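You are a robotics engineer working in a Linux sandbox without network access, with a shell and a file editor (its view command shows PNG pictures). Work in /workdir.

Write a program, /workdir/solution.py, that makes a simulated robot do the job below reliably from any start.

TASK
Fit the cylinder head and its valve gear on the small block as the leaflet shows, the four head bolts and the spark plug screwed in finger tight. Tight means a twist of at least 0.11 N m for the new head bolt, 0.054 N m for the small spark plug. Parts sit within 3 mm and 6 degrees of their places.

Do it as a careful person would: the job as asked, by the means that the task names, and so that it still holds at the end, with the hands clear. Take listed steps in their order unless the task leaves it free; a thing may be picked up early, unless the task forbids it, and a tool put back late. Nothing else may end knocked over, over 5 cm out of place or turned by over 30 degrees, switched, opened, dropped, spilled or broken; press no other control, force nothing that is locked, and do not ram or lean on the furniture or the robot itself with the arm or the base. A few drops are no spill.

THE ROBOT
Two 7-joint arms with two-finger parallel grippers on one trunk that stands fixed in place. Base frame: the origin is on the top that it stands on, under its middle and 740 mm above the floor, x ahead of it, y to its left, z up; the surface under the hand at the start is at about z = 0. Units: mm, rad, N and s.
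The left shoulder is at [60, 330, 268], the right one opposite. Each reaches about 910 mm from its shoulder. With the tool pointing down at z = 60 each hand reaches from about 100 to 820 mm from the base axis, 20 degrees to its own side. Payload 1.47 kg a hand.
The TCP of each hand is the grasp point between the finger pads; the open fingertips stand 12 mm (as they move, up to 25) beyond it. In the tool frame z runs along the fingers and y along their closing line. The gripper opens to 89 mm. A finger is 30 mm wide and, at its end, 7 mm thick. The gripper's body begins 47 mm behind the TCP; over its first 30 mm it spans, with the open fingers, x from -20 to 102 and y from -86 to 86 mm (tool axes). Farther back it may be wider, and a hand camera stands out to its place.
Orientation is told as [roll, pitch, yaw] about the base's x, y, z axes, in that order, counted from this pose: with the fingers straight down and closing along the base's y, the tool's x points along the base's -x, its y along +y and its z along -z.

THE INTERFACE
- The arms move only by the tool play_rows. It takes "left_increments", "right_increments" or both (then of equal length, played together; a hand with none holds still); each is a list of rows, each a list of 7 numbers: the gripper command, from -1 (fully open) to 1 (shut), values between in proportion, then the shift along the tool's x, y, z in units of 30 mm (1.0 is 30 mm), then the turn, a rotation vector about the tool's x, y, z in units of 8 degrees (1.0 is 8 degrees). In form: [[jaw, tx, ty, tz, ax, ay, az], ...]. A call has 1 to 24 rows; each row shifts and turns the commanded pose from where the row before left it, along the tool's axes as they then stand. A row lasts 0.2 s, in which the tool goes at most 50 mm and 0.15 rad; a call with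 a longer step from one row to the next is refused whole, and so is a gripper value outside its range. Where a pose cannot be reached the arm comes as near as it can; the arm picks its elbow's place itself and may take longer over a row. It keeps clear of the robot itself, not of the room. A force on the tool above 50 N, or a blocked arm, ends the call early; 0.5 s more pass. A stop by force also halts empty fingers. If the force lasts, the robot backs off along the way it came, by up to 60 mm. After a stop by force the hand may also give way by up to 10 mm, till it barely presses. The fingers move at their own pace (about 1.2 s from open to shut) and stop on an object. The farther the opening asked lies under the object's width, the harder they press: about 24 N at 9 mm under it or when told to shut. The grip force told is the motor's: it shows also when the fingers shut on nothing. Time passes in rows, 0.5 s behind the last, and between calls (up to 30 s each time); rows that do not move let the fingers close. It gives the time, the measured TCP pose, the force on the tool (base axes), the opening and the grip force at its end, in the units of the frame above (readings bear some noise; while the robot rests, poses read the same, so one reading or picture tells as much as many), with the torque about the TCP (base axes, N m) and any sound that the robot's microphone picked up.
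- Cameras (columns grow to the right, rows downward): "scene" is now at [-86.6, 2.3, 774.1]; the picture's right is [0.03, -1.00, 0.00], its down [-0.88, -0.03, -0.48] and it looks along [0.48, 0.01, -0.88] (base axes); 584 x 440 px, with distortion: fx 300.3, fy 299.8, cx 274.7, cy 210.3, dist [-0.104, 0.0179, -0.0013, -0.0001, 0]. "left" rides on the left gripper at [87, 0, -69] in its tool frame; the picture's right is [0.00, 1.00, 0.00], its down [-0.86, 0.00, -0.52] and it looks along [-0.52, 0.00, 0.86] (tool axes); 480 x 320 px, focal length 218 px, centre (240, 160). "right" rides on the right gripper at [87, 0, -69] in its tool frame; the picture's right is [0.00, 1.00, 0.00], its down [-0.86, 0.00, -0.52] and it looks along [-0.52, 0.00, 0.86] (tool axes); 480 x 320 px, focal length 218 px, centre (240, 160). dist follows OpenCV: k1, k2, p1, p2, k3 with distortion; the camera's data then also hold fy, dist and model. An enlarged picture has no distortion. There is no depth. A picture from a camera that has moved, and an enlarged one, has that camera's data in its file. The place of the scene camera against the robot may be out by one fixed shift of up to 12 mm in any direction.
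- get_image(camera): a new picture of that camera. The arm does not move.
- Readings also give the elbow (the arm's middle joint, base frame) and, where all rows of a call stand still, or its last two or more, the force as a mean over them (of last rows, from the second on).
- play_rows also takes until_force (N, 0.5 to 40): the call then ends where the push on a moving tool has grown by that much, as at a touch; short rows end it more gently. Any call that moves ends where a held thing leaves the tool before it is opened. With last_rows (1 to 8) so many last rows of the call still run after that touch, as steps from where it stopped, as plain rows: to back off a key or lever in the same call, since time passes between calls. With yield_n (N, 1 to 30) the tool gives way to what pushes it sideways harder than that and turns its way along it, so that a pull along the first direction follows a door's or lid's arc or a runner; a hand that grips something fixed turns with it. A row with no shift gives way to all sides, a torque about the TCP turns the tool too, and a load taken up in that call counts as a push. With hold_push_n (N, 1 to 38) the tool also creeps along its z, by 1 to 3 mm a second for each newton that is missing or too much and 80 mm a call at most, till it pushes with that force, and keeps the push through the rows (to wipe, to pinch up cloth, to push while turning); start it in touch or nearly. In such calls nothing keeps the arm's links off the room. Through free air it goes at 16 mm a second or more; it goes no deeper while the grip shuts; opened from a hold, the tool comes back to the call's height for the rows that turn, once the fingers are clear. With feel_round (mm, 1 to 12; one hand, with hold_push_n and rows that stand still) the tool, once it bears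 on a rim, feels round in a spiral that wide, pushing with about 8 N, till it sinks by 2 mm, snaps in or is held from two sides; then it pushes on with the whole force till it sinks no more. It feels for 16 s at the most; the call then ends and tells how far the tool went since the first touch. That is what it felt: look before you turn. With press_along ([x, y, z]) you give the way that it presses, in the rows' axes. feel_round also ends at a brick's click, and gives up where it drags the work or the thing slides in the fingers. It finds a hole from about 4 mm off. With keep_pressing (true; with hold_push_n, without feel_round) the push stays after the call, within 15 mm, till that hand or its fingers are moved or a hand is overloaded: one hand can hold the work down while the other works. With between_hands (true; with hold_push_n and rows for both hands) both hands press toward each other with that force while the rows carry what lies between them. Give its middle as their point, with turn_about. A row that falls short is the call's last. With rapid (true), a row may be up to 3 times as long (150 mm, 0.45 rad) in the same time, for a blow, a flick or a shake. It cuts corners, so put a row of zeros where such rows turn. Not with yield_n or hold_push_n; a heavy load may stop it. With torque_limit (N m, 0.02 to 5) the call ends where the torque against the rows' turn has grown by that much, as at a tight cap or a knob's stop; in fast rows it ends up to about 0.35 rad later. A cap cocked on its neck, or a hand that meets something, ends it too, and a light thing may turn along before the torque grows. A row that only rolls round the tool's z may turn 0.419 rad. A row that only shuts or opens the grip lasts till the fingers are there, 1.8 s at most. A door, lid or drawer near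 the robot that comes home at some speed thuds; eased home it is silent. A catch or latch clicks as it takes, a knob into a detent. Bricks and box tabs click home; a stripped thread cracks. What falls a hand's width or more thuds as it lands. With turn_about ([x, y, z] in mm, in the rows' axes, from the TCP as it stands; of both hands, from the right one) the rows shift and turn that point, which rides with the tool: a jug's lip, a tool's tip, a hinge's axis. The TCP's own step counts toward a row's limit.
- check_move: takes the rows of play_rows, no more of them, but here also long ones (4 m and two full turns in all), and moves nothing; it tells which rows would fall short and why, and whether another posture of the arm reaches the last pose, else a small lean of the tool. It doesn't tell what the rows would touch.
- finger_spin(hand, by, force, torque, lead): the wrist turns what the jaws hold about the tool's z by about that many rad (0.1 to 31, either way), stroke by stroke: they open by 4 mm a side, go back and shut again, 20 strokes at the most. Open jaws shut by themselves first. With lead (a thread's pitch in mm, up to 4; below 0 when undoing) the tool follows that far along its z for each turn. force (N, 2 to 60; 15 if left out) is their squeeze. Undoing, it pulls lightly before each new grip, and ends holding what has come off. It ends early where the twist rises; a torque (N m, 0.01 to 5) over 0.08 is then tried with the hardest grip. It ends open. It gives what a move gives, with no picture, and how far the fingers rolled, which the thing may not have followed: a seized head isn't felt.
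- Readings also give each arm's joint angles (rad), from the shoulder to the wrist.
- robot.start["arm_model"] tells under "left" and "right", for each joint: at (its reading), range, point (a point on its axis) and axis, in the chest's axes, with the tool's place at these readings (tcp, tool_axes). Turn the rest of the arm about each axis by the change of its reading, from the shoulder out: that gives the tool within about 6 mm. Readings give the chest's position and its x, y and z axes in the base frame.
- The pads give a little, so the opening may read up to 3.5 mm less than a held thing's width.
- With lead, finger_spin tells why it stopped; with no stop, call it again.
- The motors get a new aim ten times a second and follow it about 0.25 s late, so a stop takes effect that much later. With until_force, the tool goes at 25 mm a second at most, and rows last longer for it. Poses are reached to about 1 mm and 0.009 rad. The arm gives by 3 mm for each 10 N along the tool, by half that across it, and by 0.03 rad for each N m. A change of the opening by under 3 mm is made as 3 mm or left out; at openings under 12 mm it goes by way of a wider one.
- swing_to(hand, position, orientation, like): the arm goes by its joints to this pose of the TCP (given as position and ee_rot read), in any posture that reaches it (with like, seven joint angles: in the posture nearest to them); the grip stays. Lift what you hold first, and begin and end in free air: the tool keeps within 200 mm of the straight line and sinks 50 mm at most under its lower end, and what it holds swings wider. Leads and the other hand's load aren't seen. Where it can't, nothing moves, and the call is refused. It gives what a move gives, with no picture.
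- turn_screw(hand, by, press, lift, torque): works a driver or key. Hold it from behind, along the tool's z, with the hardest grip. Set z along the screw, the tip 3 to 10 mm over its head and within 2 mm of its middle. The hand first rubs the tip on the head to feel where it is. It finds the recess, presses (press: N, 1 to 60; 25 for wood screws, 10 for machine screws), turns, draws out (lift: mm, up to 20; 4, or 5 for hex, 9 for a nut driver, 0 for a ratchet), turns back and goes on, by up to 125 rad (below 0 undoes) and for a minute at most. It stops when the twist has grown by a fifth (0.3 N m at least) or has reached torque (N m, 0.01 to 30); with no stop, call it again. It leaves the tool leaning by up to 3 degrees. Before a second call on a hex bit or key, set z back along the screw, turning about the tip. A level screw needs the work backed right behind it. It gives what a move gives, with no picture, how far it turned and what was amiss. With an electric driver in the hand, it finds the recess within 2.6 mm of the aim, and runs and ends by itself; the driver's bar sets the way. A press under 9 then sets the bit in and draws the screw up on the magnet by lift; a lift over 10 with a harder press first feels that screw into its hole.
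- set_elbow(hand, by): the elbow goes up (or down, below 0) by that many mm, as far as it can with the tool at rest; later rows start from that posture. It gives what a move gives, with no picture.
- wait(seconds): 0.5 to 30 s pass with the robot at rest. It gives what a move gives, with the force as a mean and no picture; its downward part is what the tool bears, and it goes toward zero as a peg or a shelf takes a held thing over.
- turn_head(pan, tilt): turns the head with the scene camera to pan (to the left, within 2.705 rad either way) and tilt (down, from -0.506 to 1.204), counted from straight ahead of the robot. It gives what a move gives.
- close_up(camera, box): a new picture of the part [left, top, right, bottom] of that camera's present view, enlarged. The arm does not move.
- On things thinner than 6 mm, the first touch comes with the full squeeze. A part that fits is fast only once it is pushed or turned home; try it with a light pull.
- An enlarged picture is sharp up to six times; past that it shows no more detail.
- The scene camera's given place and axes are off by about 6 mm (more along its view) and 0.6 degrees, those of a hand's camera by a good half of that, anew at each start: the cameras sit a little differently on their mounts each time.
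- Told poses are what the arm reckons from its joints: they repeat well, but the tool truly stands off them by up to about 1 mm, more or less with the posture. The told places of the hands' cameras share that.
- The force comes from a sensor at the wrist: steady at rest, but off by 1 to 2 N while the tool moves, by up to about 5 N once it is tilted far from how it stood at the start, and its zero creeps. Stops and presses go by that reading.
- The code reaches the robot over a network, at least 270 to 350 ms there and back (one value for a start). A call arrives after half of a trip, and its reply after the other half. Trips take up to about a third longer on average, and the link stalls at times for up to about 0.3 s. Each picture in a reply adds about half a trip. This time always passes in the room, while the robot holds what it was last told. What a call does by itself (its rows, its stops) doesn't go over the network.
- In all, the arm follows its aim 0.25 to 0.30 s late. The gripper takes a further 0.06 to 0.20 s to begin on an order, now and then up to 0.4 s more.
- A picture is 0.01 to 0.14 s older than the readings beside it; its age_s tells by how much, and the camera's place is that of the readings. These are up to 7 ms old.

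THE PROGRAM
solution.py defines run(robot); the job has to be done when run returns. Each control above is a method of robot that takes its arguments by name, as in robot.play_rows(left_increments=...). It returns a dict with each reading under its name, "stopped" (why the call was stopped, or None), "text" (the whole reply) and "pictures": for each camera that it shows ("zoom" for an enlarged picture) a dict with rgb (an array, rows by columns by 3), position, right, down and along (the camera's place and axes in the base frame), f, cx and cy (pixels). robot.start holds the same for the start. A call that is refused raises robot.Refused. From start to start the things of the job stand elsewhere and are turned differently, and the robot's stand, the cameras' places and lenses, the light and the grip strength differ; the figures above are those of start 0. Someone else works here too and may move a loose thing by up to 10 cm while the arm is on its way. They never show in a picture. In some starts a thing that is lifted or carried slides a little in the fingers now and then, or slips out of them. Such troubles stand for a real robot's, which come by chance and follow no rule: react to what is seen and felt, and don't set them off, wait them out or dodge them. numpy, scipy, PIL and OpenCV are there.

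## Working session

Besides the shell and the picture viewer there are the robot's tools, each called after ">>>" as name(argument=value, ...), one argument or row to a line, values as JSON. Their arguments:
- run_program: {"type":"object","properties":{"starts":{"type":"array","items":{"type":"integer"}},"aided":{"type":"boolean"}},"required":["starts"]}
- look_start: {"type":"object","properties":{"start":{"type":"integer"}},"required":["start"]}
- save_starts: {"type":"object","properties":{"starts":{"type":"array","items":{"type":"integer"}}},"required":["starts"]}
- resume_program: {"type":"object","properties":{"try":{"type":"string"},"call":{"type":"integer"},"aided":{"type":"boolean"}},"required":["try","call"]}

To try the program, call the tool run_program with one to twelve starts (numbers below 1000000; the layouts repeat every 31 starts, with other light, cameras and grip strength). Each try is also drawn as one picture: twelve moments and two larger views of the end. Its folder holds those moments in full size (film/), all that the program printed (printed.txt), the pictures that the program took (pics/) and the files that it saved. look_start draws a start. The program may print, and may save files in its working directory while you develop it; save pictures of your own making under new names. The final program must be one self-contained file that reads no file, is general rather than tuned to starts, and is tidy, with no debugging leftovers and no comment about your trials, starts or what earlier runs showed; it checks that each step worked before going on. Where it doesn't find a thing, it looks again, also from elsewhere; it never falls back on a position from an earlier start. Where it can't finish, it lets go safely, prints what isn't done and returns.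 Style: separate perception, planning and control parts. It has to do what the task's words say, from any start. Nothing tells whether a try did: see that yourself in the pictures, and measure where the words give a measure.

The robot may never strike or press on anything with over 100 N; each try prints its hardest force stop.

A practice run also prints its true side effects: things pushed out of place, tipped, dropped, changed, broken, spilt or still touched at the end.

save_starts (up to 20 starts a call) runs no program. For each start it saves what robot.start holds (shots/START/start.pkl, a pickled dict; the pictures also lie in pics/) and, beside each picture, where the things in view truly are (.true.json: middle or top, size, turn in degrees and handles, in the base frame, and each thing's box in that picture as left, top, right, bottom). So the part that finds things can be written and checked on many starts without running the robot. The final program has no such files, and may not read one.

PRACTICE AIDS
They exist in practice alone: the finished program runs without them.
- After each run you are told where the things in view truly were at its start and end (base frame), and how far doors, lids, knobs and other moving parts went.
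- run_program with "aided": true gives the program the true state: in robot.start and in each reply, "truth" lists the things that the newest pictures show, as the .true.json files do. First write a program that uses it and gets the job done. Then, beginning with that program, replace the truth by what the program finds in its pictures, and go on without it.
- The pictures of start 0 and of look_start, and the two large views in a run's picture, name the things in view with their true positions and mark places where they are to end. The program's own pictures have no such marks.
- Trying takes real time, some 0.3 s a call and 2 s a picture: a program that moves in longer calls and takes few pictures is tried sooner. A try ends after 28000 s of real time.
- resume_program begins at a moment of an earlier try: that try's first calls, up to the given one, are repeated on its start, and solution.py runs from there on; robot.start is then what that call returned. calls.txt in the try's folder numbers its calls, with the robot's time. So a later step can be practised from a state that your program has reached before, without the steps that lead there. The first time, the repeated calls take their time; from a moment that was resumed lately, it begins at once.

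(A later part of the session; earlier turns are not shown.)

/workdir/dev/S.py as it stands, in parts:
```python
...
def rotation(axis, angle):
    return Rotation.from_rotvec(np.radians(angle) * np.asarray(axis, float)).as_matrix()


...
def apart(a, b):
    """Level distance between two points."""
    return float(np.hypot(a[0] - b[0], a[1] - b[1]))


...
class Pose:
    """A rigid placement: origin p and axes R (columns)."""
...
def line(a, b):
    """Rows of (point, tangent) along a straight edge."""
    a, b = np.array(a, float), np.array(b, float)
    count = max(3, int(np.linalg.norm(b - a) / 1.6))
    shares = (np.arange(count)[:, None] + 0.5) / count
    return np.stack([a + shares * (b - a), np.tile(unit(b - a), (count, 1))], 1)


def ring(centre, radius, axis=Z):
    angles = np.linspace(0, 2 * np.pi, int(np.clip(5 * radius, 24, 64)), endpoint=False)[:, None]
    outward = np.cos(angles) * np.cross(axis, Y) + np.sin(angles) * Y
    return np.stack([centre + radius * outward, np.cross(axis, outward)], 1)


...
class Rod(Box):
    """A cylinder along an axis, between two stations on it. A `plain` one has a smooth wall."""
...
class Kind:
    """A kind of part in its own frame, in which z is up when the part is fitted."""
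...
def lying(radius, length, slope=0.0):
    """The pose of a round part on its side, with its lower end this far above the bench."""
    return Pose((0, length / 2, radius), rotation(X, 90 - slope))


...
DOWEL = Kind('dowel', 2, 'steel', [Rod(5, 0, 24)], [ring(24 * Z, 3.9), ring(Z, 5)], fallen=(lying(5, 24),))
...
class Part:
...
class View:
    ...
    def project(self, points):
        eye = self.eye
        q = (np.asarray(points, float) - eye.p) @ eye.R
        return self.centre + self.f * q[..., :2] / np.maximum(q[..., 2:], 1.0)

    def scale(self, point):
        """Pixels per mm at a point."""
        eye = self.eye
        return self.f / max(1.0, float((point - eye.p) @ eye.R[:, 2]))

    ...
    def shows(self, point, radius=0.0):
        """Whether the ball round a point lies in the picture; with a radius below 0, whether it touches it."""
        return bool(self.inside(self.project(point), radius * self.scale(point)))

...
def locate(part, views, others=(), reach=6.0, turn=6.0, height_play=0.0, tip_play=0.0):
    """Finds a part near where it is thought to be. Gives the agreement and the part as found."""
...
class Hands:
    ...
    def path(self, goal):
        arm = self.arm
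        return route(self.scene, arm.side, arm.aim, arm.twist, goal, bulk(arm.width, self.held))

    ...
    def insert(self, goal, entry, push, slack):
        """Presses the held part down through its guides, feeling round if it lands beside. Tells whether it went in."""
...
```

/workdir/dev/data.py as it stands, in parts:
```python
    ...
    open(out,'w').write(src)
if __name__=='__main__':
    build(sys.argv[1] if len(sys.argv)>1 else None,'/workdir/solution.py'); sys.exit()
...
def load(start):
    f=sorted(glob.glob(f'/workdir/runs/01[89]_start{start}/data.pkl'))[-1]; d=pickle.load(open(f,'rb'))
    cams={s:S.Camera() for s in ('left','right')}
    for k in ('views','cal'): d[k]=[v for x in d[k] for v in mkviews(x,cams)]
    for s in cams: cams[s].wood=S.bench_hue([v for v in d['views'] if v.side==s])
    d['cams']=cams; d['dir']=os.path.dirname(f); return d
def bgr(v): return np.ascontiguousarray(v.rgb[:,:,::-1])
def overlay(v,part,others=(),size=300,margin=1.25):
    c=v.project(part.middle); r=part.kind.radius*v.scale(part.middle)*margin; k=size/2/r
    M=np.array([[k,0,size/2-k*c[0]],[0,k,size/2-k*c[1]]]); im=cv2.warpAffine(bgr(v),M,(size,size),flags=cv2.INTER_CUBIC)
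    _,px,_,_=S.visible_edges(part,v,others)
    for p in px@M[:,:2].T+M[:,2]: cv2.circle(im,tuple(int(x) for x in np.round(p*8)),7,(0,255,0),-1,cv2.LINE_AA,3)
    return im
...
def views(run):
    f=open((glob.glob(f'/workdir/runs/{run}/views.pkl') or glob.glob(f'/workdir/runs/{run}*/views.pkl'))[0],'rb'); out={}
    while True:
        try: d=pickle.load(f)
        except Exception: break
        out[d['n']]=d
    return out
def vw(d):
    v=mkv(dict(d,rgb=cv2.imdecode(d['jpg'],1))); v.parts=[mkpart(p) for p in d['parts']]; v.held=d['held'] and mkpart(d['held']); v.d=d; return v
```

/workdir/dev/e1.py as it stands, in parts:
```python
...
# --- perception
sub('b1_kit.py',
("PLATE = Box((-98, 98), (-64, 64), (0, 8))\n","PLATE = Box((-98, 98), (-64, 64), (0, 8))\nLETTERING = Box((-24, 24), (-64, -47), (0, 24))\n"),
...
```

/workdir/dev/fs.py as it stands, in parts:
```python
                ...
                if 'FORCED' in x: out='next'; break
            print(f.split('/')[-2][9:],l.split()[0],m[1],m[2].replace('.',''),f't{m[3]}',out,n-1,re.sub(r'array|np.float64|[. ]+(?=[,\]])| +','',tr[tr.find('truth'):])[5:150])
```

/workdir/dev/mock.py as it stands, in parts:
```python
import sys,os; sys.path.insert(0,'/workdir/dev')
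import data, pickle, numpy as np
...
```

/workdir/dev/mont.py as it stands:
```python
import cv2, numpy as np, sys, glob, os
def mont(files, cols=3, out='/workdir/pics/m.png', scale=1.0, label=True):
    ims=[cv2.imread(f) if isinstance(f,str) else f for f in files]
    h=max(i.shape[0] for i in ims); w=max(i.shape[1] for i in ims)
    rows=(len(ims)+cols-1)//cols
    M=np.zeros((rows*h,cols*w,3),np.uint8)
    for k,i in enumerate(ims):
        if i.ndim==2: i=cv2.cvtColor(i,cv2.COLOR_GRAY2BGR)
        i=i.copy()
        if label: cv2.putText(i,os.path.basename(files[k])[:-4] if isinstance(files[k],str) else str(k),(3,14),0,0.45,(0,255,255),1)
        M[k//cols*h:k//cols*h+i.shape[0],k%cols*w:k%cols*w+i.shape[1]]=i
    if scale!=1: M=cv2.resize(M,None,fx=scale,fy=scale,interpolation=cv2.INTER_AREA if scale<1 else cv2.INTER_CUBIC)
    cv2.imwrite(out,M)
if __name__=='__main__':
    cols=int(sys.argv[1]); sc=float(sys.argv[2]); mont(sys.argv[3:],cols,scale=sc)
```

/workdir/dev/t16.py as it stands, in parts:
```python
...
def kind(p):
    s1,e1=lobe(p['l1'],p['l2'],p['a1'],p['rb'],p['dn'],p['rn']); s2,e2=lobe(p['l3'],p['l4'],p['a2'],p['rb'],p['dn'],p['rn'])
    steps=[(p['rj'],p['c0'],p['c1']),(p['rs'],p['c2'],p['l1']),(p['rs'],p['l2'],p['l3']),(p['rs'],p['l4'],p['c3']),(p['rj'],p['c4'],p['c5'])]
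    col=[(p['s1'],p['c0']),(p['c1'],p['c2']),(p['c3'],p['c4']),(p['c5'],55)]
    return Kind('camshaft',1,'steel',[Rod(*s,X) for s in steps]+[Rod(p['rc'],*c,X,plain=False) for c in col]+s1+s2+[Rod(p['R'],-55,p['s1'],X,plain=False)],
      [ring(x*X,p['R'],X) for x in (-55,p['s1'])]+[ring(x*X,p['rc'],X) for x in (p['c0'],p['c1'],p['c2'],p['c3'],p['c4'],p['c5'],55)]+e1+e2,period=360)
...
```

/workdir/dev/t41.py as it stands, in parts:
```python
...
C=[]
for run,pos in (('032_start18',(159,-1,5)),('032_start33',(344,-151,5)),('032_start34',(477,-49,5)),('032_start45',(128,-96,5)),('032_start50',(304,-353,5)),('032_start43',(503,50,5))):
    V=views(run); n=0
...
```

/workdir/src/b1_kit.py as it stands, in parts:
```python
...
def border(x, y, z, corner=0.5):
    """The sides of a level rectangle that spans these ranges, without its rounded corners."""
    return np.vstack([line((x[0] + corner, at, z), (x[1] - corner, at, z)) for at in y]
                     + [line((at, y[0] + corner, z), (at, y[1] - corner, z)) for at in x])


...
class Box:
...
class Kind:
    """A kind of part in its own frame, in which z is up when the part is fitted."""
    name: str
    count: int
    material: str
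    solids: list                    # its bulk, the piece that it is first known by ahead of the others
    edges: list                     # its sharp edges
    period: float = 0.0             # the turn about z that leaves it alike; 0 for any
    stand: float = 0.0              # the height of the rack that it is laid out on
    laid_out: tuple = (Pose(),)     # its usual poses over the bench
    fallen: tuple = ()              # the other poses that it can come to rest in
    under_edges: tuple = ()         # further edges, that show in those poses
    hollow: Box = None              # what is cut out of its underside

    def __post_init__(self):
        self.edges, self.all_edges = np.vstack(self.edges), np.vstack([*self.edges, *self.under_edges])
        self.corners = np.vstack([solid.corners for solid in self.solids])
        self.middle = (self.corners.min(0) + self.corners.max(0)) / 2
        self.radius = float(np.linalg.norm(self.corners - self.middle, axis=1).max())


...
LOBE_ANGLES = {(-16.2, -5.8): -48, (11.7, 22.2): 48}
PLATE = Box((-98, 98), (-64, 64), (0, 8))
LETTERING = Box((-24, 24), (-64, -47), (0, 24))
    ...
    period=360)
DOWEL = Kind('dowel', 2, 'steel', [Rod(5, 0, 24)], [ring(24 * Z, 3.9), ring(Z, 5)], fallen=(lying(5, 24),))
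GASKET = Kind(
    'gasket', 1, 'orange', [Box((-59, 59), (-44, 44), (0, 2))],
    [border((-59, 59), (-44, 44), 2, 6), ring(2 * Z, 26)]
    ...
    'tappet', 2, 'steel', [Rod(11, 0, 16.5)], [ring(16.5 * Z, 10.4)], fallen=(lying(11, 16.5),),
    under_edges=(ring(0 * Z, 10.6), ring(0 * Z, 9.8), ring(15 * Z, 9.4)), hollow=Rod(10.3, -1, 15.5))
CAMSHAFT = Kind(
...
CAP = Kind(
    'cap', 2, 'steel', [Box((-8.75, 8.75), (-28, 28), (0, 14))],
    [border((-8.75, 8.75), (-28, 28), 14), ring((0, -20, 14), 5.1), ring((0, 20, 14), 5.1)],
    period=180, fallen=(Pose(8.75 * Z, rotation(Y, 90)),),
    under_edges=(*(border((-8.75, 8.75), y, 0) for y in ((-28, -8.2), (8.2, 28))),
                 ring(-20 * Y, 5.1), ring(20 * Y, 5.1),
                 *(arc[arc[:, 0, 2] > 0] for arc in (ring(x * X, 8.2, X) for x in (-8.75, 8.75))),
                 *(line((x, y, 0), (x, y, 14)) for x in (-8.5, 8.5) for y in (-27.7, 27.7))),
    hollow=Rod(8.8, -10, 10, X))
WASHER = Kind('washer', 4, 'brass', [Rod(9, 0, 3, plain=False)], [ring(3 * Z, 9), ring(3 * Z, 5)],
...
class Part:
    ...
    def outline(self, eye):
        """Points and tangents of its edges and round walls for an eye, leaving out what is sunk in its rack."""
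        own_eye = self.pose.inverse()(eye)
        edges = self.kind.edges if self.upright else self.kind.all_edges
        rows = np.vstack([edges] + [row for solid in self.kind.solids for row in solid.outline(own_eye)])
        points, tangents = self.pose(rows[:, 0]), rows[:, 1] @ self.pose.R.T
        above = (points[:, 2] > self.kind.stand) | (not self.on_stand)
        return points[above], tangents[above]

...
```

View /workdir/pics/m.png

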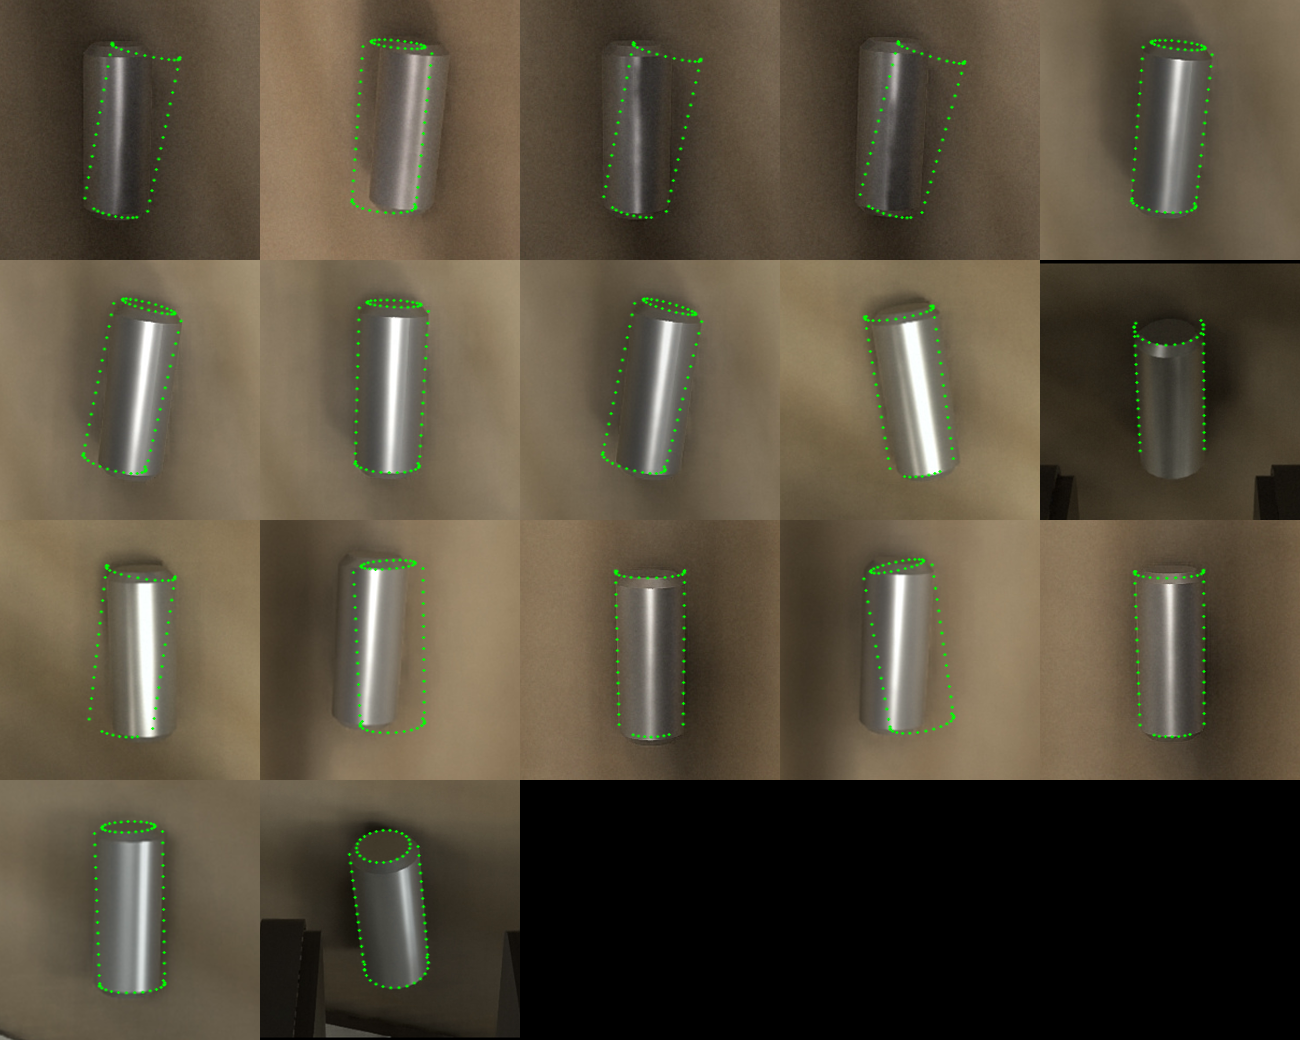

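```bash
cd /workdir; cat > dev/t42.py <<'E'
from data import *
from S import *
C=pickle.load(open('/tmp/dowels.pkl','rb'))
def st(a,lo=2,hi=22): return [line((x,np.sqrt(25-x*x),lo),(x,np.sqrt(25-x*x),hi)) for x in(-a,a)]
Ks=[DOWEL,
 Kind('dowel', 2, 'steel', [Rod(5, 0, 24)], [ring(24 * Z, 3.9), ring(Z, 5)], fallen=(lying(5, 24),), under_edges=(*st(1.1),)),
 Kind('dowel', 2, 'steel', [Rod(5, 1, 23),Rod(3.9,0,24,plain=False)], [ring(24 * Z, 3.9), ring(Z, 5)], fallen=(lying(5, 24),), under_edges=(ring(0*Z,3.9),*st(1.1))),
 Kind('dowel', 2, 'steel', [Rod(5, 1, 23),Rod(3.9,0,24,plain=False)], [ring(24 * Z, 3.9), ring(0*Z,3.9)], fallen=(lying(5, 24),), under_edges=(*st(1.1),)),
 Kind('dowel', 2, 'steel', [Rod(5, 0, 24)], [ring(24 * Z, 3.9), ring(0*Z,3.9)], fallen=(lying(5, 24),), under_edges=(*st(1.1),)),
 Kind('dowel', 2, 'steel', [Rod(5, 0, 24,plain=False)], [ring(24 * Z, 3.9), ring(0*Z,3.9)], fallen=(lying(5, 24),), under_edges=(*st(1.1),)),
]
ims=[];T=[];E=[]
for run,k,d,t in C:
    v=vw(d); out=[];e=[]
    for K in Ks:
        p=Part(K,Pose(np.array(t['centre'])*[1,1,0])@K.fallen[0])
        s,q=locate(p,[v],[],3,90); out.append(round(s,2)); e.append(apart(q.middle,t['centre']))
        if K is Ks[3]: q0=q
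    T.append(out);E.append(e)
    if d['who'][1] in('examine','fill'): ims.append(overlay(v,q0,size=260,margin=1.5)); print(run,k,out)
print(np.percentile(T,[10,50,90],axis=0)); print(np.percentile(E,[50,90],axis=0))
ims+=[np.zeros_like(ims[0])]*(-len(ims)%5)
cv2.imwrite('/workdir/pics/m.png',np.vstack([np.hstack(ims[i:i+5]) for i in range(0,len(ims),5)]))
E
python3 dev/t42.py
```

```text
032_start18 86 [0.36, 0.51, 0.51, 0.6, 0.62, 0.65]
032_start18 237 [0.45, 0.5, 0.47, 0.48, 0.52, 0.51]
032_start18 530 [0.38, 0.46, 0.53, 0.64, 0.67, 0.61]
032_start18 823 [0.33, 0.42, 0.5, 0.6, 0.63, 0.61]
032_start33 81 [0.45, 0.54, 0.56, 0.56, 0.56, 0.65]
032_start33 219 [0.44, 0.5, 0.48, 0.52, 0.52, 0.66]
032_start33 509 [0.36, 0.42, 0.48, 0.52, 0.53, 0.64]
032_start33 799 [0.4, 0.39, 0.5, 0.56, 0.59, 0.66]
032_start45 73 [0.43, 0.5, 0.53, 0.57, 0.62, 0.7]
032_start45 74 [0.58, 0.58, 0.66, 0.8, 0.81, 0.75]
032_start45 75 [0.41, 0.49, 0.51, 0.58, 0.62, 0.69]
032_start50 182 [0.36, 0.48, 0.38, 0.44, 0.46, 0.68]
032_start50 239 [0.41, 0.47, 0.45, 0.56, 0.6, 0.62]
032_start50 485 [0.36, 0.47, 0.54, 0.58, 0.61, 0.69]
032_start50 542 [0.4, 0.47, 0.43, 0.57, 0.61, 0.62]
032_start43 81 [0.54, 0.63, 0.54, 0.66, 0.7, 0.72]
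032_start43 82 [0.79, 0.77, 0.77, 0.77, 0.79, 0.71]
[[0.36 0.42 0.46 0.52 0.53 0.61]
 [0.41 0.49 0.52 0.6  0.62 0.68]
 [0.55 0.59 0.6  0.69 0.71 0.76]]
[[2.23 1.84 1.39 1.2  1.16 0.98]
 [3.29 2.42 2.77 2.63 2.62 2.45]]
```

View /workdir/pics/m.png

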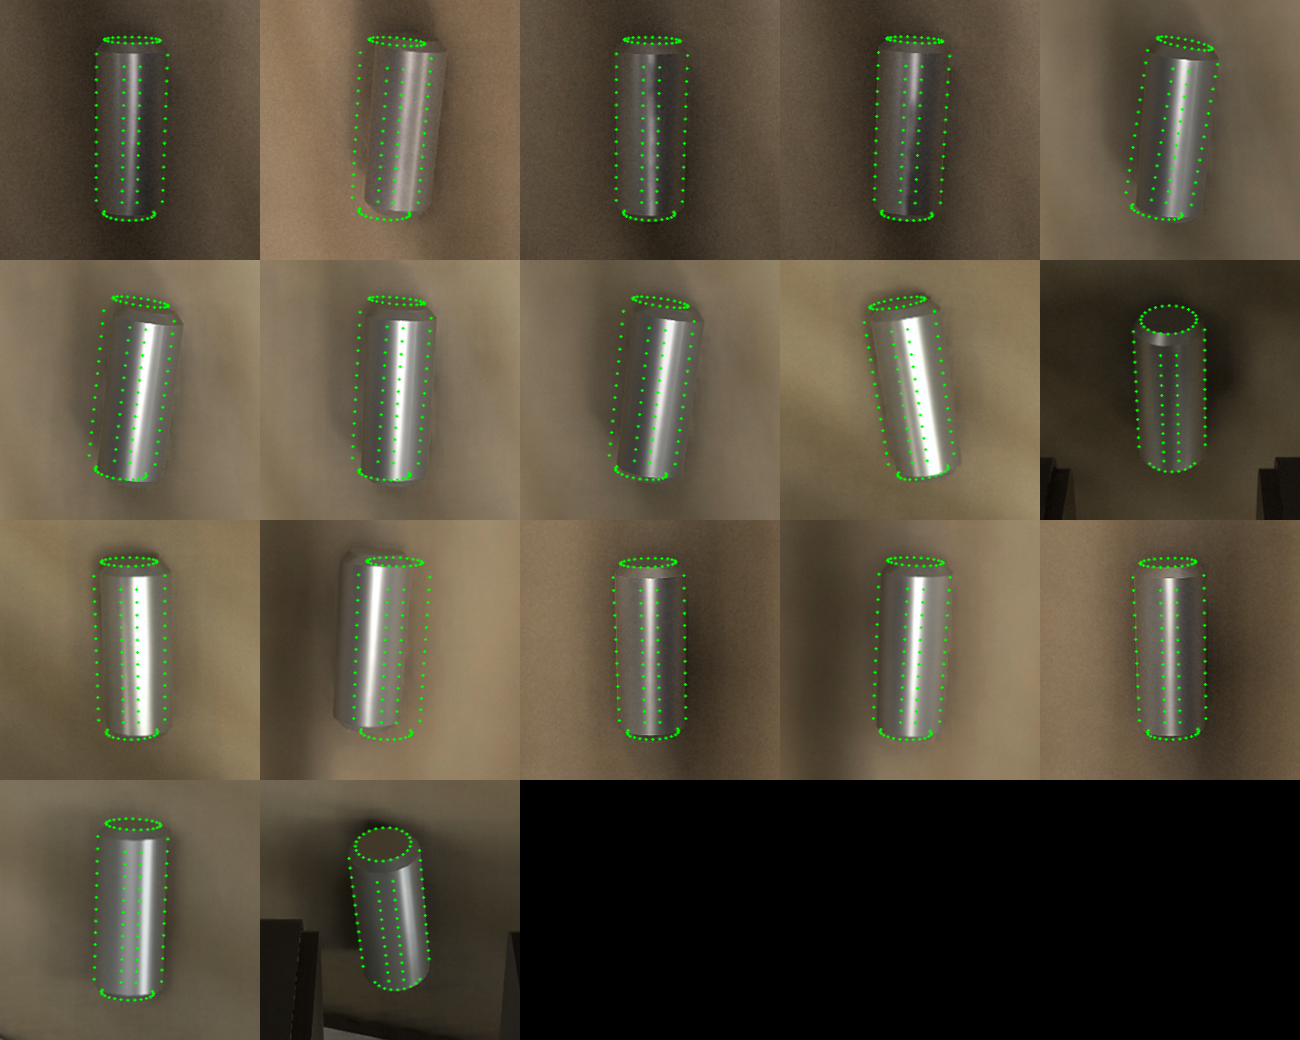

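```bash
cd /workdir; python3 - <<'E'
import sys; sys.path.insert(0,'/workdir/dev'); from ed import *
sub('b1_kit.py',
("    under_edges: tuple = ()         # further edges, that show in those poses\n","    fallen_edges: tuple = ()        # the edges that show in those poses, if they are others\n"),
("self.edges, self.all_edges = np.vstack(self.edges), np.vstack([*self.edges, *self.under_edges])","self.edges, self.fallen_edges = np.vstack(self.edges), np.vstack(self.fallen_edges or self.edges)"),
("else self.kind.all_edges","else self.kind.fallen_edges"),
("DOWEL = Kind('dowel', 2, 'steel', [Rod(5, 0, 24)], [ring(24 * Z, 3.9), ring(Z, 5)], fallen=(lying(5, 24),))",
"""DOWEL = Kind(
    'dowel', 2, 'steel', [Rod(5, 0, 24)], [ring(24 * Z, 3.9), ring(Z, 5)],
    fallen=(lying(5, 24),), fallen_edges=(ring(24 * Z, 3.9), ring(0 * Z, 3.9), *DOWEL_GLINT))"""),
("    under_edges=(ring(0 * Z, 10.6), ring(0 * Z, 9.8), ring(15 * Z, 9.4)), hollow=Rod(10.3, -1, 15.5))",
"""    fallen_edges=(ring(16.5 * Z, 10.4), ring(0 * Z, 10.6), ring(0 * Z, 9.8), ring(15 * Z, 9.4)),
    hollow=Rod(10.3, -1, 15.5))"""),
("""    'cap', 2, 'steel', [Box((-8.75, 8.75), (-28, 28), (0, 14))],
    [border((-8.75, 8.75), (-28, 28), 14), ring((0, -20, 14), 5.1), ring((0, 20, 14), 5.1)],
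    period=180, fallen=(Pose(8.75 * Z, rotation(Y, 90)),),
    under_edges=(*(border((-8.75, 8.75), y, 0) for y in ((-28, -8.2), (8.2, 28))),
                 ring(-20 * Y, 5.1), ring(20 * Y, 5.1),
                 *(arc[arc[:, 0, 2] > 0] for arc in (ring(x * X, 8.2, X) for x in (-8.75, 8.75))),
                 *(line((x, y, 0), (x, y, 14)) for x in (-8.5, 8.5) for y in (-27.7, 27.7))),
""","""    'cap', 2, 'steel', [Box((-8.75, 8.75), (-28, 28), (0, 14))], CAP_TOP,
    period=180, fallen=(Pose(8.75 * Z, rotation(Y, 90)),),
    fallen_edges=(*CAP_TOP, ring(-20 * Y, 5.1), ring(20 * Y, 5.1),
                  *(border((-8.75, 8.75), y, 0) for y in ((-28, -8.2), (8.2, 28))),
                  *(arc[arc[:, 0, 2] > 0] for arc in (ring(x * X, 8.2, X) for x in (-8.75, 8.75))),
                  *(line((x, y, 0), (x, y, 14)) for x in (-8.5, 8.5) for y in (-27.7, 27.7))),
"""),
("PLATE = Box(","""CAP_TOP = [border((-8.75, 8.75), (-28, 28), 14), ring((0, -20, 14), 5.1), ring((0, 20, 14), 5.1)]
DOWEL_GLINT = [line((x, 4.9, 2), (x, 4.9, 22)) for x in (-1.1, 1.1)]      # along its top as it lies
PLATE = Box("""))
E
show(){ echo "== $1 $2"; awk -v a=$2 -v b=$3 '$1>=a && $1<=b' runs/032_start$1/log.txt | grep -v "entry\|lifted\|lowered\|check_move\|SURVEY\|WORK" | sed 's/array//g;s/np.float64//g' | cut -c1-210 | head -$4; }
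show 46 1100 1400 14; show 39 2605 3000 26; show 39 800 2460 34;  show 38 327 480 24; show 38 863 1240 26; show 38 1242 3000 30
```

```text
== 46 1100
1104  1815 3827   gripped #343 plug [ 219.5 -293.4   43. ] w11.5 F[0.  0.7 0.2]
1108  1822 3831 FORCED plug at [ 305. -151.  151.] tilt12
1108  1822 3831 SETBACK the plug slipped out of the fingers
1121  1831 3855 SEEK plug [ 305. -151.  151.] False []
1121  1831 3855    truth #352 [] believed []
== 39 2605
2605  3291 4290   gripped #1243 plug [ 267.5 -271.7   43. ] w11.5 F[ 0.7 -0.1 -0.6]
2609  3300 4294 FORCED plug at [309. -18. 232.] tilt0
2609  3300 4294 SETBACK the plug slipped out of the fingers
2626  3309 4317 SEEK plug [309. -18. 232.] True [([276.,   8.,  16.])]
2626  3309 4317    truth #1252 [] believed [(([276.,   8.,  16.]), (0.0))]
2629  3328 4325 SETBACK no way to take the plug
2852  3576 4766   examined #1392 plug [ 290.1 -147.3    7.5]
2854  3576 4913 way plug left lean45 hold0 tw-141 open23 g[ 0. 22. 69.] crowd14 seat tilt45
2857  3611 4917 SETBACK the plug has moved
2861  3646 5055   examined #1394 plug [ 290.8 -148.     7.5]
2863  3646 5182 way plug left lean45 hold0 tw-142 open23 g[ 0. 22. 69.] crowd14 seat tilt45
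2866  3681 5184   confirmed #1395 [ 290.8 -148.     7.5]
2872  3689 5187   gripped #1396 plug [ 290.6 -148.4    7.6] w12.0 F[-0.7 -0.2 -0.7]
2885  3710 5221   placed #1400 plug off[ 0.5 -0.8  0. ] roll0.0 ok
2888  3721 5224 END []
== 39 800
 810  1286 2322   examined #273 cap [160.9 -62.1   7. ] true[0.1 0.1 0. ] t0
 812  1286 2323 way cap right lean0 hold0 tw51 open68 g[ 0.  0. 25.] crowd0 seat tilt0
 815  1290 2326   confirmed #274 [160.9 -62.1   7. ] true[0.1 0.1 0. ] t0
 822  1300 2330   gripped #275 cap [160.4 -62.4   7. ] w55.9 F[0.7 0.1 0.5] true[ 0.6 -0.6 -0. ] t0
 839  1320 2361   placed #282 cap off[ 0.2 -0.1  0. ] roll0.0 true[ 1.3 -0.1  0. ] t0 ok
 843  1331 2391   examined #283 washer [ 423.9 -189.1   15.8] true[ 0.1 -0.9  0.2] t0
 845  1331 2402 way washer right lean0 hold1 tw108 open30 g[ 0.  0. 24.] crowd6 seat tilt0
 848  1338 2404   confirmed #284 [ 423.9 -189.1   15.8] true[ 0.1 -0.9  0.2] t0
 856  1348 2414   gripped #285 washer [ 425.2 -188.    15.8] w18.0 F[-0.7  0.8 10.8] true[-0.2 -1.  -0.8] t0
 870  1367 2448   placed #289 washer off[0.9 0.8 0. ] roll0.0 true[ 0.6 -0.6 -0.5] t0 ok
 874  1376 2460   examined #290 washer [ 412.2 -315.5   15.8] true[-0.2 -0.5  0.2] t0
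 876  1376 2466 way washer right lean0 hold1 tw127 open30 g[ 0.  0. 24.] crowd9 seat tilt0
 879  1381 2468   confirmed #291 [ 412.2 -315.5   15.8] true[-0.2 -0.5  0.2] t0
 887  1391 2474   gripped #292 washer [ 412.9 -315.    15.8] w18.0 F[-2.1  0.3  9.4] true[ 0.1 -1.  -0.8] t0
 899  1409 2502   placed #296 washer off[-0.2 -1.1  0. ] roll0.0 true[ 0.1 -0.6 -0.5] t0 ok
 903  1417 2512   examined #297 washer [ 419.1 -232.    15.8] true[-0.1 -1.   0.2] t0
 905  1417 2517 way washer right lean0 hold1 tw129 open30 g[-3. -4. 24.] crowd6 seat tilt0
 908  1422 2519   confirmed #298 [ 419.1 -232.    15.8] true[-0.1 -1.   0.2] t0
 917  1434 2525   gripped #299 washer [ 420.2 -230.5   15.8] w17.3 F[-2.   0.7 11.8] true[ 0.8 -1.5 -0.8] t0
 930  1453 2555   placed #303 washer off[ 0.1 -1.3  0. ] roll0.0 true[ 0.3 -0.4 -0.5] t0 ok
 935  1464 2566   examined #304 washer [ 414.5 -275.2   15.8] true[-0.5 -0.8  0.2] t0
 937  1464 2576 way washer right lean0 hold1 tw136 open30 g[ 0.  0. 24.] crowd6 seat tilt0
 940  1470 2578   confirmed #305 [ 414.5 -275.2   15.8] true[-0.5 -0.8  0.2] t0
 944  1478 2580    play_rows r ['until_force'] at[ 414. -275.   40.] STOP=stopped in row 10 (right hand): the force on the tool changed by as much as was asked; the commanded pose now lies on the row's line, as
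 946  1479 2582   gripped #306 washer [ 414.4 -275.3   15.8] w17.3 F[ 0.4 -0.4  0.5] true[-0.4 -0.7 -0.8] t0
 949  1486 2585    play_rows r [] at[379. -77. 195.] STOP=stopped in row 15 (right hand): the held thing left the tool; the commanded pose is now the measured one | 
 949  1486 2585 SETBACK the washer slipped out of the fingers
 962  1496 2595 SEEK washer [379. -77. 171.] True [([ 450., -180.,    2.])]
 962  1496 2595    truth #315 [((356, 18, 143), 0), ((354, -57, 143), 0), ((450, -180, 2), 180), ((315, -57, 143), 0)] believed [(([ 450., -180.,    2.]), (1.0))]
 964  1506 2602 SETBACK no way to take the washer
1102  1637 2753 SETBACK no way to take the washer
1180  1718 2837   examined #452 washer [ 447.8 -176.9   15.8] true[  2.2  -3.1 -13.8] t180
1188  1740 2849   examined #453 washer [ 448.6 -179.3   15.8] true[  1.4  -0.7 -13.8] t180
1196  1761 2859   examined #454 washer [ 448.8 -176.2   15.8] true[  1.2  -3.8 -13.8] t180
== 38 327
 327   481  678 FORCED spring at [227. 329. 125.] tilt19
 327   481  678 SETBACK the spring slipped out of the fingers
 340   490  698 SEEK spring [227. 329. 125.] True [([151., 415.,   9.])]
 340   490  698    truth #117 [((286, 244, 105), 0)] believed [(([151., 415.,   9.]), (0.0))]
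 344   525  864   examined #118 spring [150.2 414.2   8.5] true[ 0.8  0.8 -0.5] t90
 348   586 1191 SETBACK no view of the spring
 354   622 1406   examined #119 spring [150.6 413.6   8.5] true[ 0.4  1.4 -0.5] t90
 358   687 1809 SETBACK no view of the spring
 364   723 2012   examined #120 spring [150.4 413.8   8.5] true[ 0.6  1.2 -0.5] t90
 368   788 2510 SETBACK no view of the spring
 374   826 2692   examined #121 spring [150.7 413.8   8.5] true[ 0.3  1.2 -0.5] t90
 376   826 2901 way spring left lean-45 hold0 tw-72 open29 g[ 0. 21.  4.] crowd288 SPOT[159.56  49.01   8.48]
 379   862 2904   confirmed #122 [150.7 413.8   8.5] true[ 0.3  1.2 -0.5] t90
 384   869 2907   gripped #123 spring [151.  414.1   8.5] w15.6 F[ 0.2 -0.7 -0.5] true[-1.  -0.1 -0.5] t90
 398   923 3117   examined #126 spring [159.8  58.7   8.5] true[ 0.2  1.3 -0.5] t90
 400   923 3357 way spring left lean0 hold0 tw-24 open29 g[ 0. 17. 18.] crowd12 SPOT[159.39 -70.98   8.48]
 403   957 3358   confirmed #127 [159.8  58.7   8.5] true[ 0.2  1.3 -0.5] t90
 406   962 3360   gripped #128 spring [159.9  58.7   8.5] w15.6 F[ 0.2 -0.5 -0.4] true[ 0.1  1.3 -0.5] t90
 418  1008 3516   examined #131 spring [161.  -59.3   8.5] true[-1.   1.3 -0.5] t90
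 420  1008 3662 way spring left lean45 hold0 tw-17 open29 g[ 0. 21. 32.] crowd12 SPOT[160.  60.   0.]
 423  1043 3665 SETBACK the spring has moved
 427  1078 3838   examined #133 spring [160.8 -59.1   8.5] true[-0.8  1.1 -0.5] t90
 429  1078 4059 way spring left lean45 hold0 tw-17 open29 g[ 0. 21. 32.] crowd12 SPOT[160.  60.   0.]
 432  1113 4061   confirmed #134 [160.8 -59.1   8.5] true[-0.8  1.1 -0.5] t90
== 38 863
 863  1940 5312 FORCED cap at [287. 268. 184.] tilt0
 863  1940 5312 SETBACK the cap slipped out of the fingers
 885  1968 5362 SEEK cap [287. 268. 184.] False [([ 90., 580.,   7.])]
 885  1968 5362    truth #259 [] believed [(([ 90., 580.,   7.]), (1.0))]
 893  1991 5372   NOT SEEN #263 cap
 897  1998 5378   examined #264 cap [ 91.5 579.6   7. ] true[-0.5  0.4  0. ] t0
 899  1998 5379 way cap left lean-24 hold0 tw29 open68 g[ 1.  0. 29.] crowd0 seat tilt24
 902  2003 5381   confirmed #265 [ 91.5 579.6   7. ] true[-0.5  0.4  0. ] t0
 909  2013 5385   gripped #266 cap [ 91.  579.4   7. ] w55.9 F[ 0.6 -1.1 -0.6] true[-0.  -0.4 -0. ] t0
 929  2044 5422   placed #273 cap off[-0.1  0.5  0. ] roll0.0 true[-0.6 -0.1  0. ] t0 ok
1071  2178 5497   examined #362 cap [452.4 506.2   8.8] true[ 0.6 -0.2  0.2] t90
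1073  2178 5504 way cap left lean-35 hold0 tw82 open68 g[-20.   0.  12.] crowd0 SPOT[160.  60.   0.]
1076  2187 5506   confirmed #363 [452.4 506.2   8.8] true[ 0.6 -0.2  0.2] t90
1080  2194 5509   gripped #364 cap [452.5 506.2   8.8] w55.9 F[ 0.7 -1.1 -0.6] true[-0.5 -0.2  0.2] t90
1096  2228 5527   examined #367 cap [164.2  59.3   7. ] true[-0.2  0.7  0. ] t0
1098  2228 5528 way cap left lean0 hold0 tw69 open68 g[ 0.  0. 25.] crowd0 seat tilt0
1101  2233 5529   confirmed #368 [164.2  59.3   7. ] true[-0.2  0.7  0. ] t0
1106  2240 5533   gripped #369 cap [164.2  59.7   7. ] w55.9 F[ 0.5 -0.9 -0.5] true[-0.2  0.3  0. ] t0
1122  2261 5563   placed #376 cap off[0.8 0.2 0. ] roll0.0 true[0.1 0.9 0. ] t0 ok
1126  2268 5566   examined #377 washer [355.4  93.   15.8] true[-0.4  1.   0.2] t0
1128  2268 5567 way washer left lean0 hold0 tw-42 open30 g[ 0.  0. 24.] crowd5 seat tilt0
1131  2273 5569   confirmed #378 [355.4  93.   15.8] true[-0.4  1.   0.2] t0
1134  2278 5571   gripped #379 washer [355.   93.   15.8] w18.0 F[ 0.4 -1.2 -0.9] true[-0.   1.   0.2] t0
1147  2295 5610   placed #383 washer off[-0.4 -0.2  0. ] roll0.0 true[ 0.5 -0.2 -0.5] t0 ok
1151  2301 5613   examined #384 washer [362.1  51.5  15.8] true[-0.1  0.5  0.2] t0
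1153  2301 5614 way washer left lean0 hold0 tw-38 open30 g[ 0.  0. 24.] crowd6 seat tilt0
== 38 1242
1242  2434 5744 FORCED bolt at [305. 267. 216.] tilt0
1242  2434 5744 SETBACK the bolt slipped out of the fingers
1255  2443 5758 SEEK bolt [305. 267. 216.] True [([441., -85.,  48.]), ([443., -37.,  48.]), ([448.,  58.,  48.]), ([359., 219.,   8.])]
1255  2443 5758    truth #416 [((447, 59, 49), 0), ((358, 220, 7), 86)] believed [(([441., -85.,  48.]), (1.0)), (([443., -37.,  48.]), (1.0)), (([448.,  58.,  48.]), (1.0)), (([359., 219.,   8.]), (0.1))]
1259  2455 5762   examined #417 bolt [443.2 -37.5  48.5] true[-0.2  0.5  0.5] t0
1261  2455 5762 way bolt left lean0 hold0 tw14 open26 g[  0.   0. 102.] crowd0 seat tilt0
1264  2458 5763   confirmed #418 [443.2 -37.5  48.5] true[-0.2  0.5  0.5] t0
1272  2470 5767   gripped #419 bolt [442.9 -37.8  48.5] w13.9 F[ 0.6 -1.1 -0.8] true[0.1 0.8 0.5] t1
1286  2494 5788   placed #423 bolt off[ 0.1 -0.5  0. ] roll0.0 true[-0.5  0.7 -0.5] t0 ok
1290  2499 5790   examined #424 bolt [447.5  58.1  48.5] true[-0.5  0.9  0.5] t0
1292  2499 5790 way bolt left lean0 hold0 tw-28 open26 g[  0.   0. 102.] crowd0 seat tilt0
1295  2503 5791   confirmed #425 [447.5  58.1  48.5] true[-0.5  0.9  0.5] t0
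1301  2511 5795   gripped #426 bolt [447.6  58.1  48.5] w13.9 F[ 0.6 -0.7 -0.7] true[-0.6  0.9  0.5] t0
1314  2534 5812   placed #430 bolt off[ 0.4 -0.9  0. ] roll0.0 true[-0.1  1.2 -0.5] t0 ok
1318  2540 5814   examined #431 bolt [440.7 -85.4  48.5] true[0.3 0.4 0.5] t0
1320  2540 5815 way bolt left lean0 hold0 tw-24 open26 g[  0.   0. 102.] crowd0 seat tilt0
1323  2545 5816   confirmed #432 [440.7 -85.4  48.5] true[0.3 0.4 0.5] t0
1326  2549 5818   gripped #433 bolt [440.8 -85.4  48.5] w13.9 F[ 0.9 -0.9 -0.6] true[0.2 0.4 0.5] t0
1339  2573 5870   placed #437 bolt off[ 0.  -0.7  0. ] roll0.0 true? ok
1341  2583 5873 SETBACK no way to take the bolt
1417  2657 5921 SETBACK no way to take the bolt
1783  3010 6161 SETBACK no way to take the bolt
2087  3343 6426 SETBACK no way to take the bolt
2307  3555 6600 CRASH                ~~~~~~~~~~~^^^^^^^^^^^
```

```bash
cd /workdir; tail -n 7 runs/032_start46/log.txt | cut -c1-200; grep -B8 "washer slipped" runs/0{26,30,32}_start*/log.txt | grep -v "examined\|confirmed\|placed\|lowered" | cut -c6-190; cat > dev/t43.py <<'E'
from data import *
from S import *
def crops(run,pos,first,r=70,n=3,size=330):
    V=views(run); ims=[]
    for k,d in V.items():
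        if k<first: continue
        v=vw(d); pos=np.array(pos,float)
        if v.shows(pos,25):
            c=v.project(pos); kk=size/2/(r*v.scale(pos))
            M=np.array([[kk,0,size/2-kk*c[0]],[0,kk,size/2-kk*c[1]]]); im=cv2.warpAffine(bgr(v),M,(size,size),flags=cv2.INTER_CUBIC)
            cv2.putText(im,f"{run[9:]} #{k} {d['who'][1]} {v.scale(pos):.1f}",(2,12),0,.45,(0,255,255),1); ims.append(im)
            if len(ims)==n: break
    return ims+[np.zeros((size,size,3),np.uint8)]*(n-len(ims))
def sheet(ims,c=4):
    ims+=[np.zeros_like(ims[0])]*(-len(ims)%c)
    cv2.imwrite('/workdir/pics/m.png',np.vstack([np.hstack(ims[i:i+c]) for i in range(0,len(ims),c)]))
if __name__=='__main__':
    ims=[]
    for a in (('032_start39',(450,-180,2),308),('032_start38',(358,220,7),409),('032_start47',(428,-150,11),157),('032_start18',(488,-202,8),1469),('032_start34',(477,-49,5),66),('032_start47',(475,284,21),1087),('032_start45',(197,47,31),478),('032_start43',(339,85,92),110)): ims+=crops(*a,n=2,r=90)
    sheet(ims)
E
python3 dev/t43.py
```

```text
1944  2659 4919 SURVEY missing [('plug', 1)]
1953  2690 4977 WORK #875 [] believed []
2027  2767 5049 SURVEY missing [('plug', 1)]
2036  2788 5095 WORK #926 [] believed []
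2036  2788 5095 DEFEAT no plug is in sight
2036  2788 5095 GIVEN UP plug []
2038  2808 5099 END []
026_start16/log.txt- 564   818 1001 way washer right lean0 hold1 tw139 open30 g[ 3.  4. 24.] crowd5 seat tilt0
026_start16/log.txt- 576   834 1007   gripped #186 washer [ 426.3 -262.2   15.8] w16.9 F[-0.5  1.8  5.3] true[ 0.7 -0.8 -0.8] t1
026_start16/log.txt- 578   836 1009   lifted #187 washer [ 424.4 -262.8   43.1] w16.9 F[-0.5  0.2 -0.4] true[ 0.6 -1.2 -1.1] t1
026_start16/log.txt- 579   840 1011    play_rows r [] at[ 399. -112.  155.] STOP=stopped in row 10 (right hand): the held thing left the tool; the commanded pose is now the measured one
026_start16/log.txt: 579   840 1011 SETBACK the washer slipped out of the fingers

030_start19/log.txt- 719  1095 1400 way washer left lean0 hold1 tw-125 open30 g[ 0.  0. 24.] crowd7 seat tilt0
030_start19/log.txt- 731  1112 1408   gripped #245 washer [ 423.6 -228.9   15.8] w18.1 F[-0.9  1.6  6.8] true[ 2.4  0.9 -0.8] t0
030_start19/log.txt- 733  1114 1410   lifted #246 washer [ 422.7 -228.    42. ] w18.1 F[0.2 0.2 0.6] true[ 2.3  1.  -1. ] t0
030_start19/log.txt- 735  1121 1415    play_rows l [] at[366. -33. 196.] STOP=stopped in row 1 (left hand): the held thing left the tool; the commanded pose is now the measured one | 
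030_start19/log.txt: 735  1121 1415 SETBACK the washer slipped out of the fingers

030_start37/log.txt- 616   934 1055 way washer right lean0 hold1 tw90 open30 g[ 0.  0. 24.] crowd5 seat tilt0
030_start37/log.txt- 625   948 1061   gripped #195 washer [372.2 -42.7  15.8] w18.0 F[0.2 0.1 1.5] true[ 0.8 -0.3  0.2] t0
030_start37/log.txt- 627   950 1063   lifted #196 washer [372.  -43.2  45.4] w18.0 F[-0.2 -0.1 -0.4] true[-0.   0.2 -0.4] t0
030_start37/log.txt- 628   953 1065    play_rows r [] at[355.   5. 140.] STOP=stopped in row 11 (right hand): the held thing left the tool; the commanded pose is now the measured one | 
030_start37/log.txt: 628   953 1065 SETBACK the washer slipped out of the fingers

030_start42/log.txt- 835  1298 1839 way washer right lean0 hold1 tw37 open30 g[ 0.  0. 24.] crowd9 seat tilt0
030_start42/log.txt- 845  1312 1847   gripped #341 washer [ 424.8 -281.5   15.8] w18.1 F[-0.3 -0.7  4.5] true[ 0.2  0.5 -0.8] t0
030_start42/log.txt- 847  1314 1849   lifted #342 washer [ 424.3 -282.    44. ] w18.1 F[ 0.2 -0.8 -0.7] true[-0.3  1.  -0. ] t0
030_start42/log.txt- 848  1317 1851    play_rows r [] at[ 362. -196.  194.] STOP=stopped in row 11 (right hand): the held thing left the tool; the commanded pose is now the measured one
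030_start42/log.txt: 848  1317 1851 SETBACK the washer slipped out of the fingers

032_start36/log.txt- 963  2391 4887 way washer left lean0 hold0 tw-35 open30 g[ 0.  0. 24.] crowd5 seat tilt0
032_start36/log.txt- 972  2412 4895   gripped #362 washer [298.9  59.2  15.8] w18.2 F[ 1.  -0.2  0.1] true[ 0.1 -0.2  0.2] t1
032_start36/log.txt- 974  2414 4897   lifted #363 washer [298.7  59.7  46.4] w18.2 F[ 1.  -0.4  0. ] true[-0.7 -0.7 -0.4] t1
032_start36/log.txt- 976  2421 4900 FORCED washer at [280. 226. 169.] tilt0
032_start36/log.txt: 976  2421 4900 SETBACK the washer slipped out of the fingers

032_start39/log.txt- 937  1464 2576 way washer right lean0 hold1 tw136 open30 g[ 0.  0. 24.] crowd6 seat tilt0
032_start39/log.txt- 944  1478 2580    play_rows r ['until_force'] at[ 414. -275.   40.] STOP=stopped in row 10 (right hand): the force on the tool changed by as much as was asked; the 
032_start39/log.txt- 946  1479 2582   gripped #306 washer [ 414.4 -275.3   15.8] w17.3 F[ 0.4 -0.4  0.5] true[-0.4 -0.7 -0.8] t0
032_start39/log.txt- 948  1481 2583   lifted #307 washer [ 413.8 -274.9   45.9] w17.3 F[ 0.6  0.4 -0.3] true[ 0.2 -1.1 -0.9] t0
032_start39/log.txt- 949  1486 2585    play_rows r [] at[379. -77. 195.] STOP=stopped in row 15 (right hand): the held thing left the tool; the commanded pose is now the measured one | 
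032_start39/log.txt: 949  1486 2585 SETBACK the washer slipped out of the fingers
```

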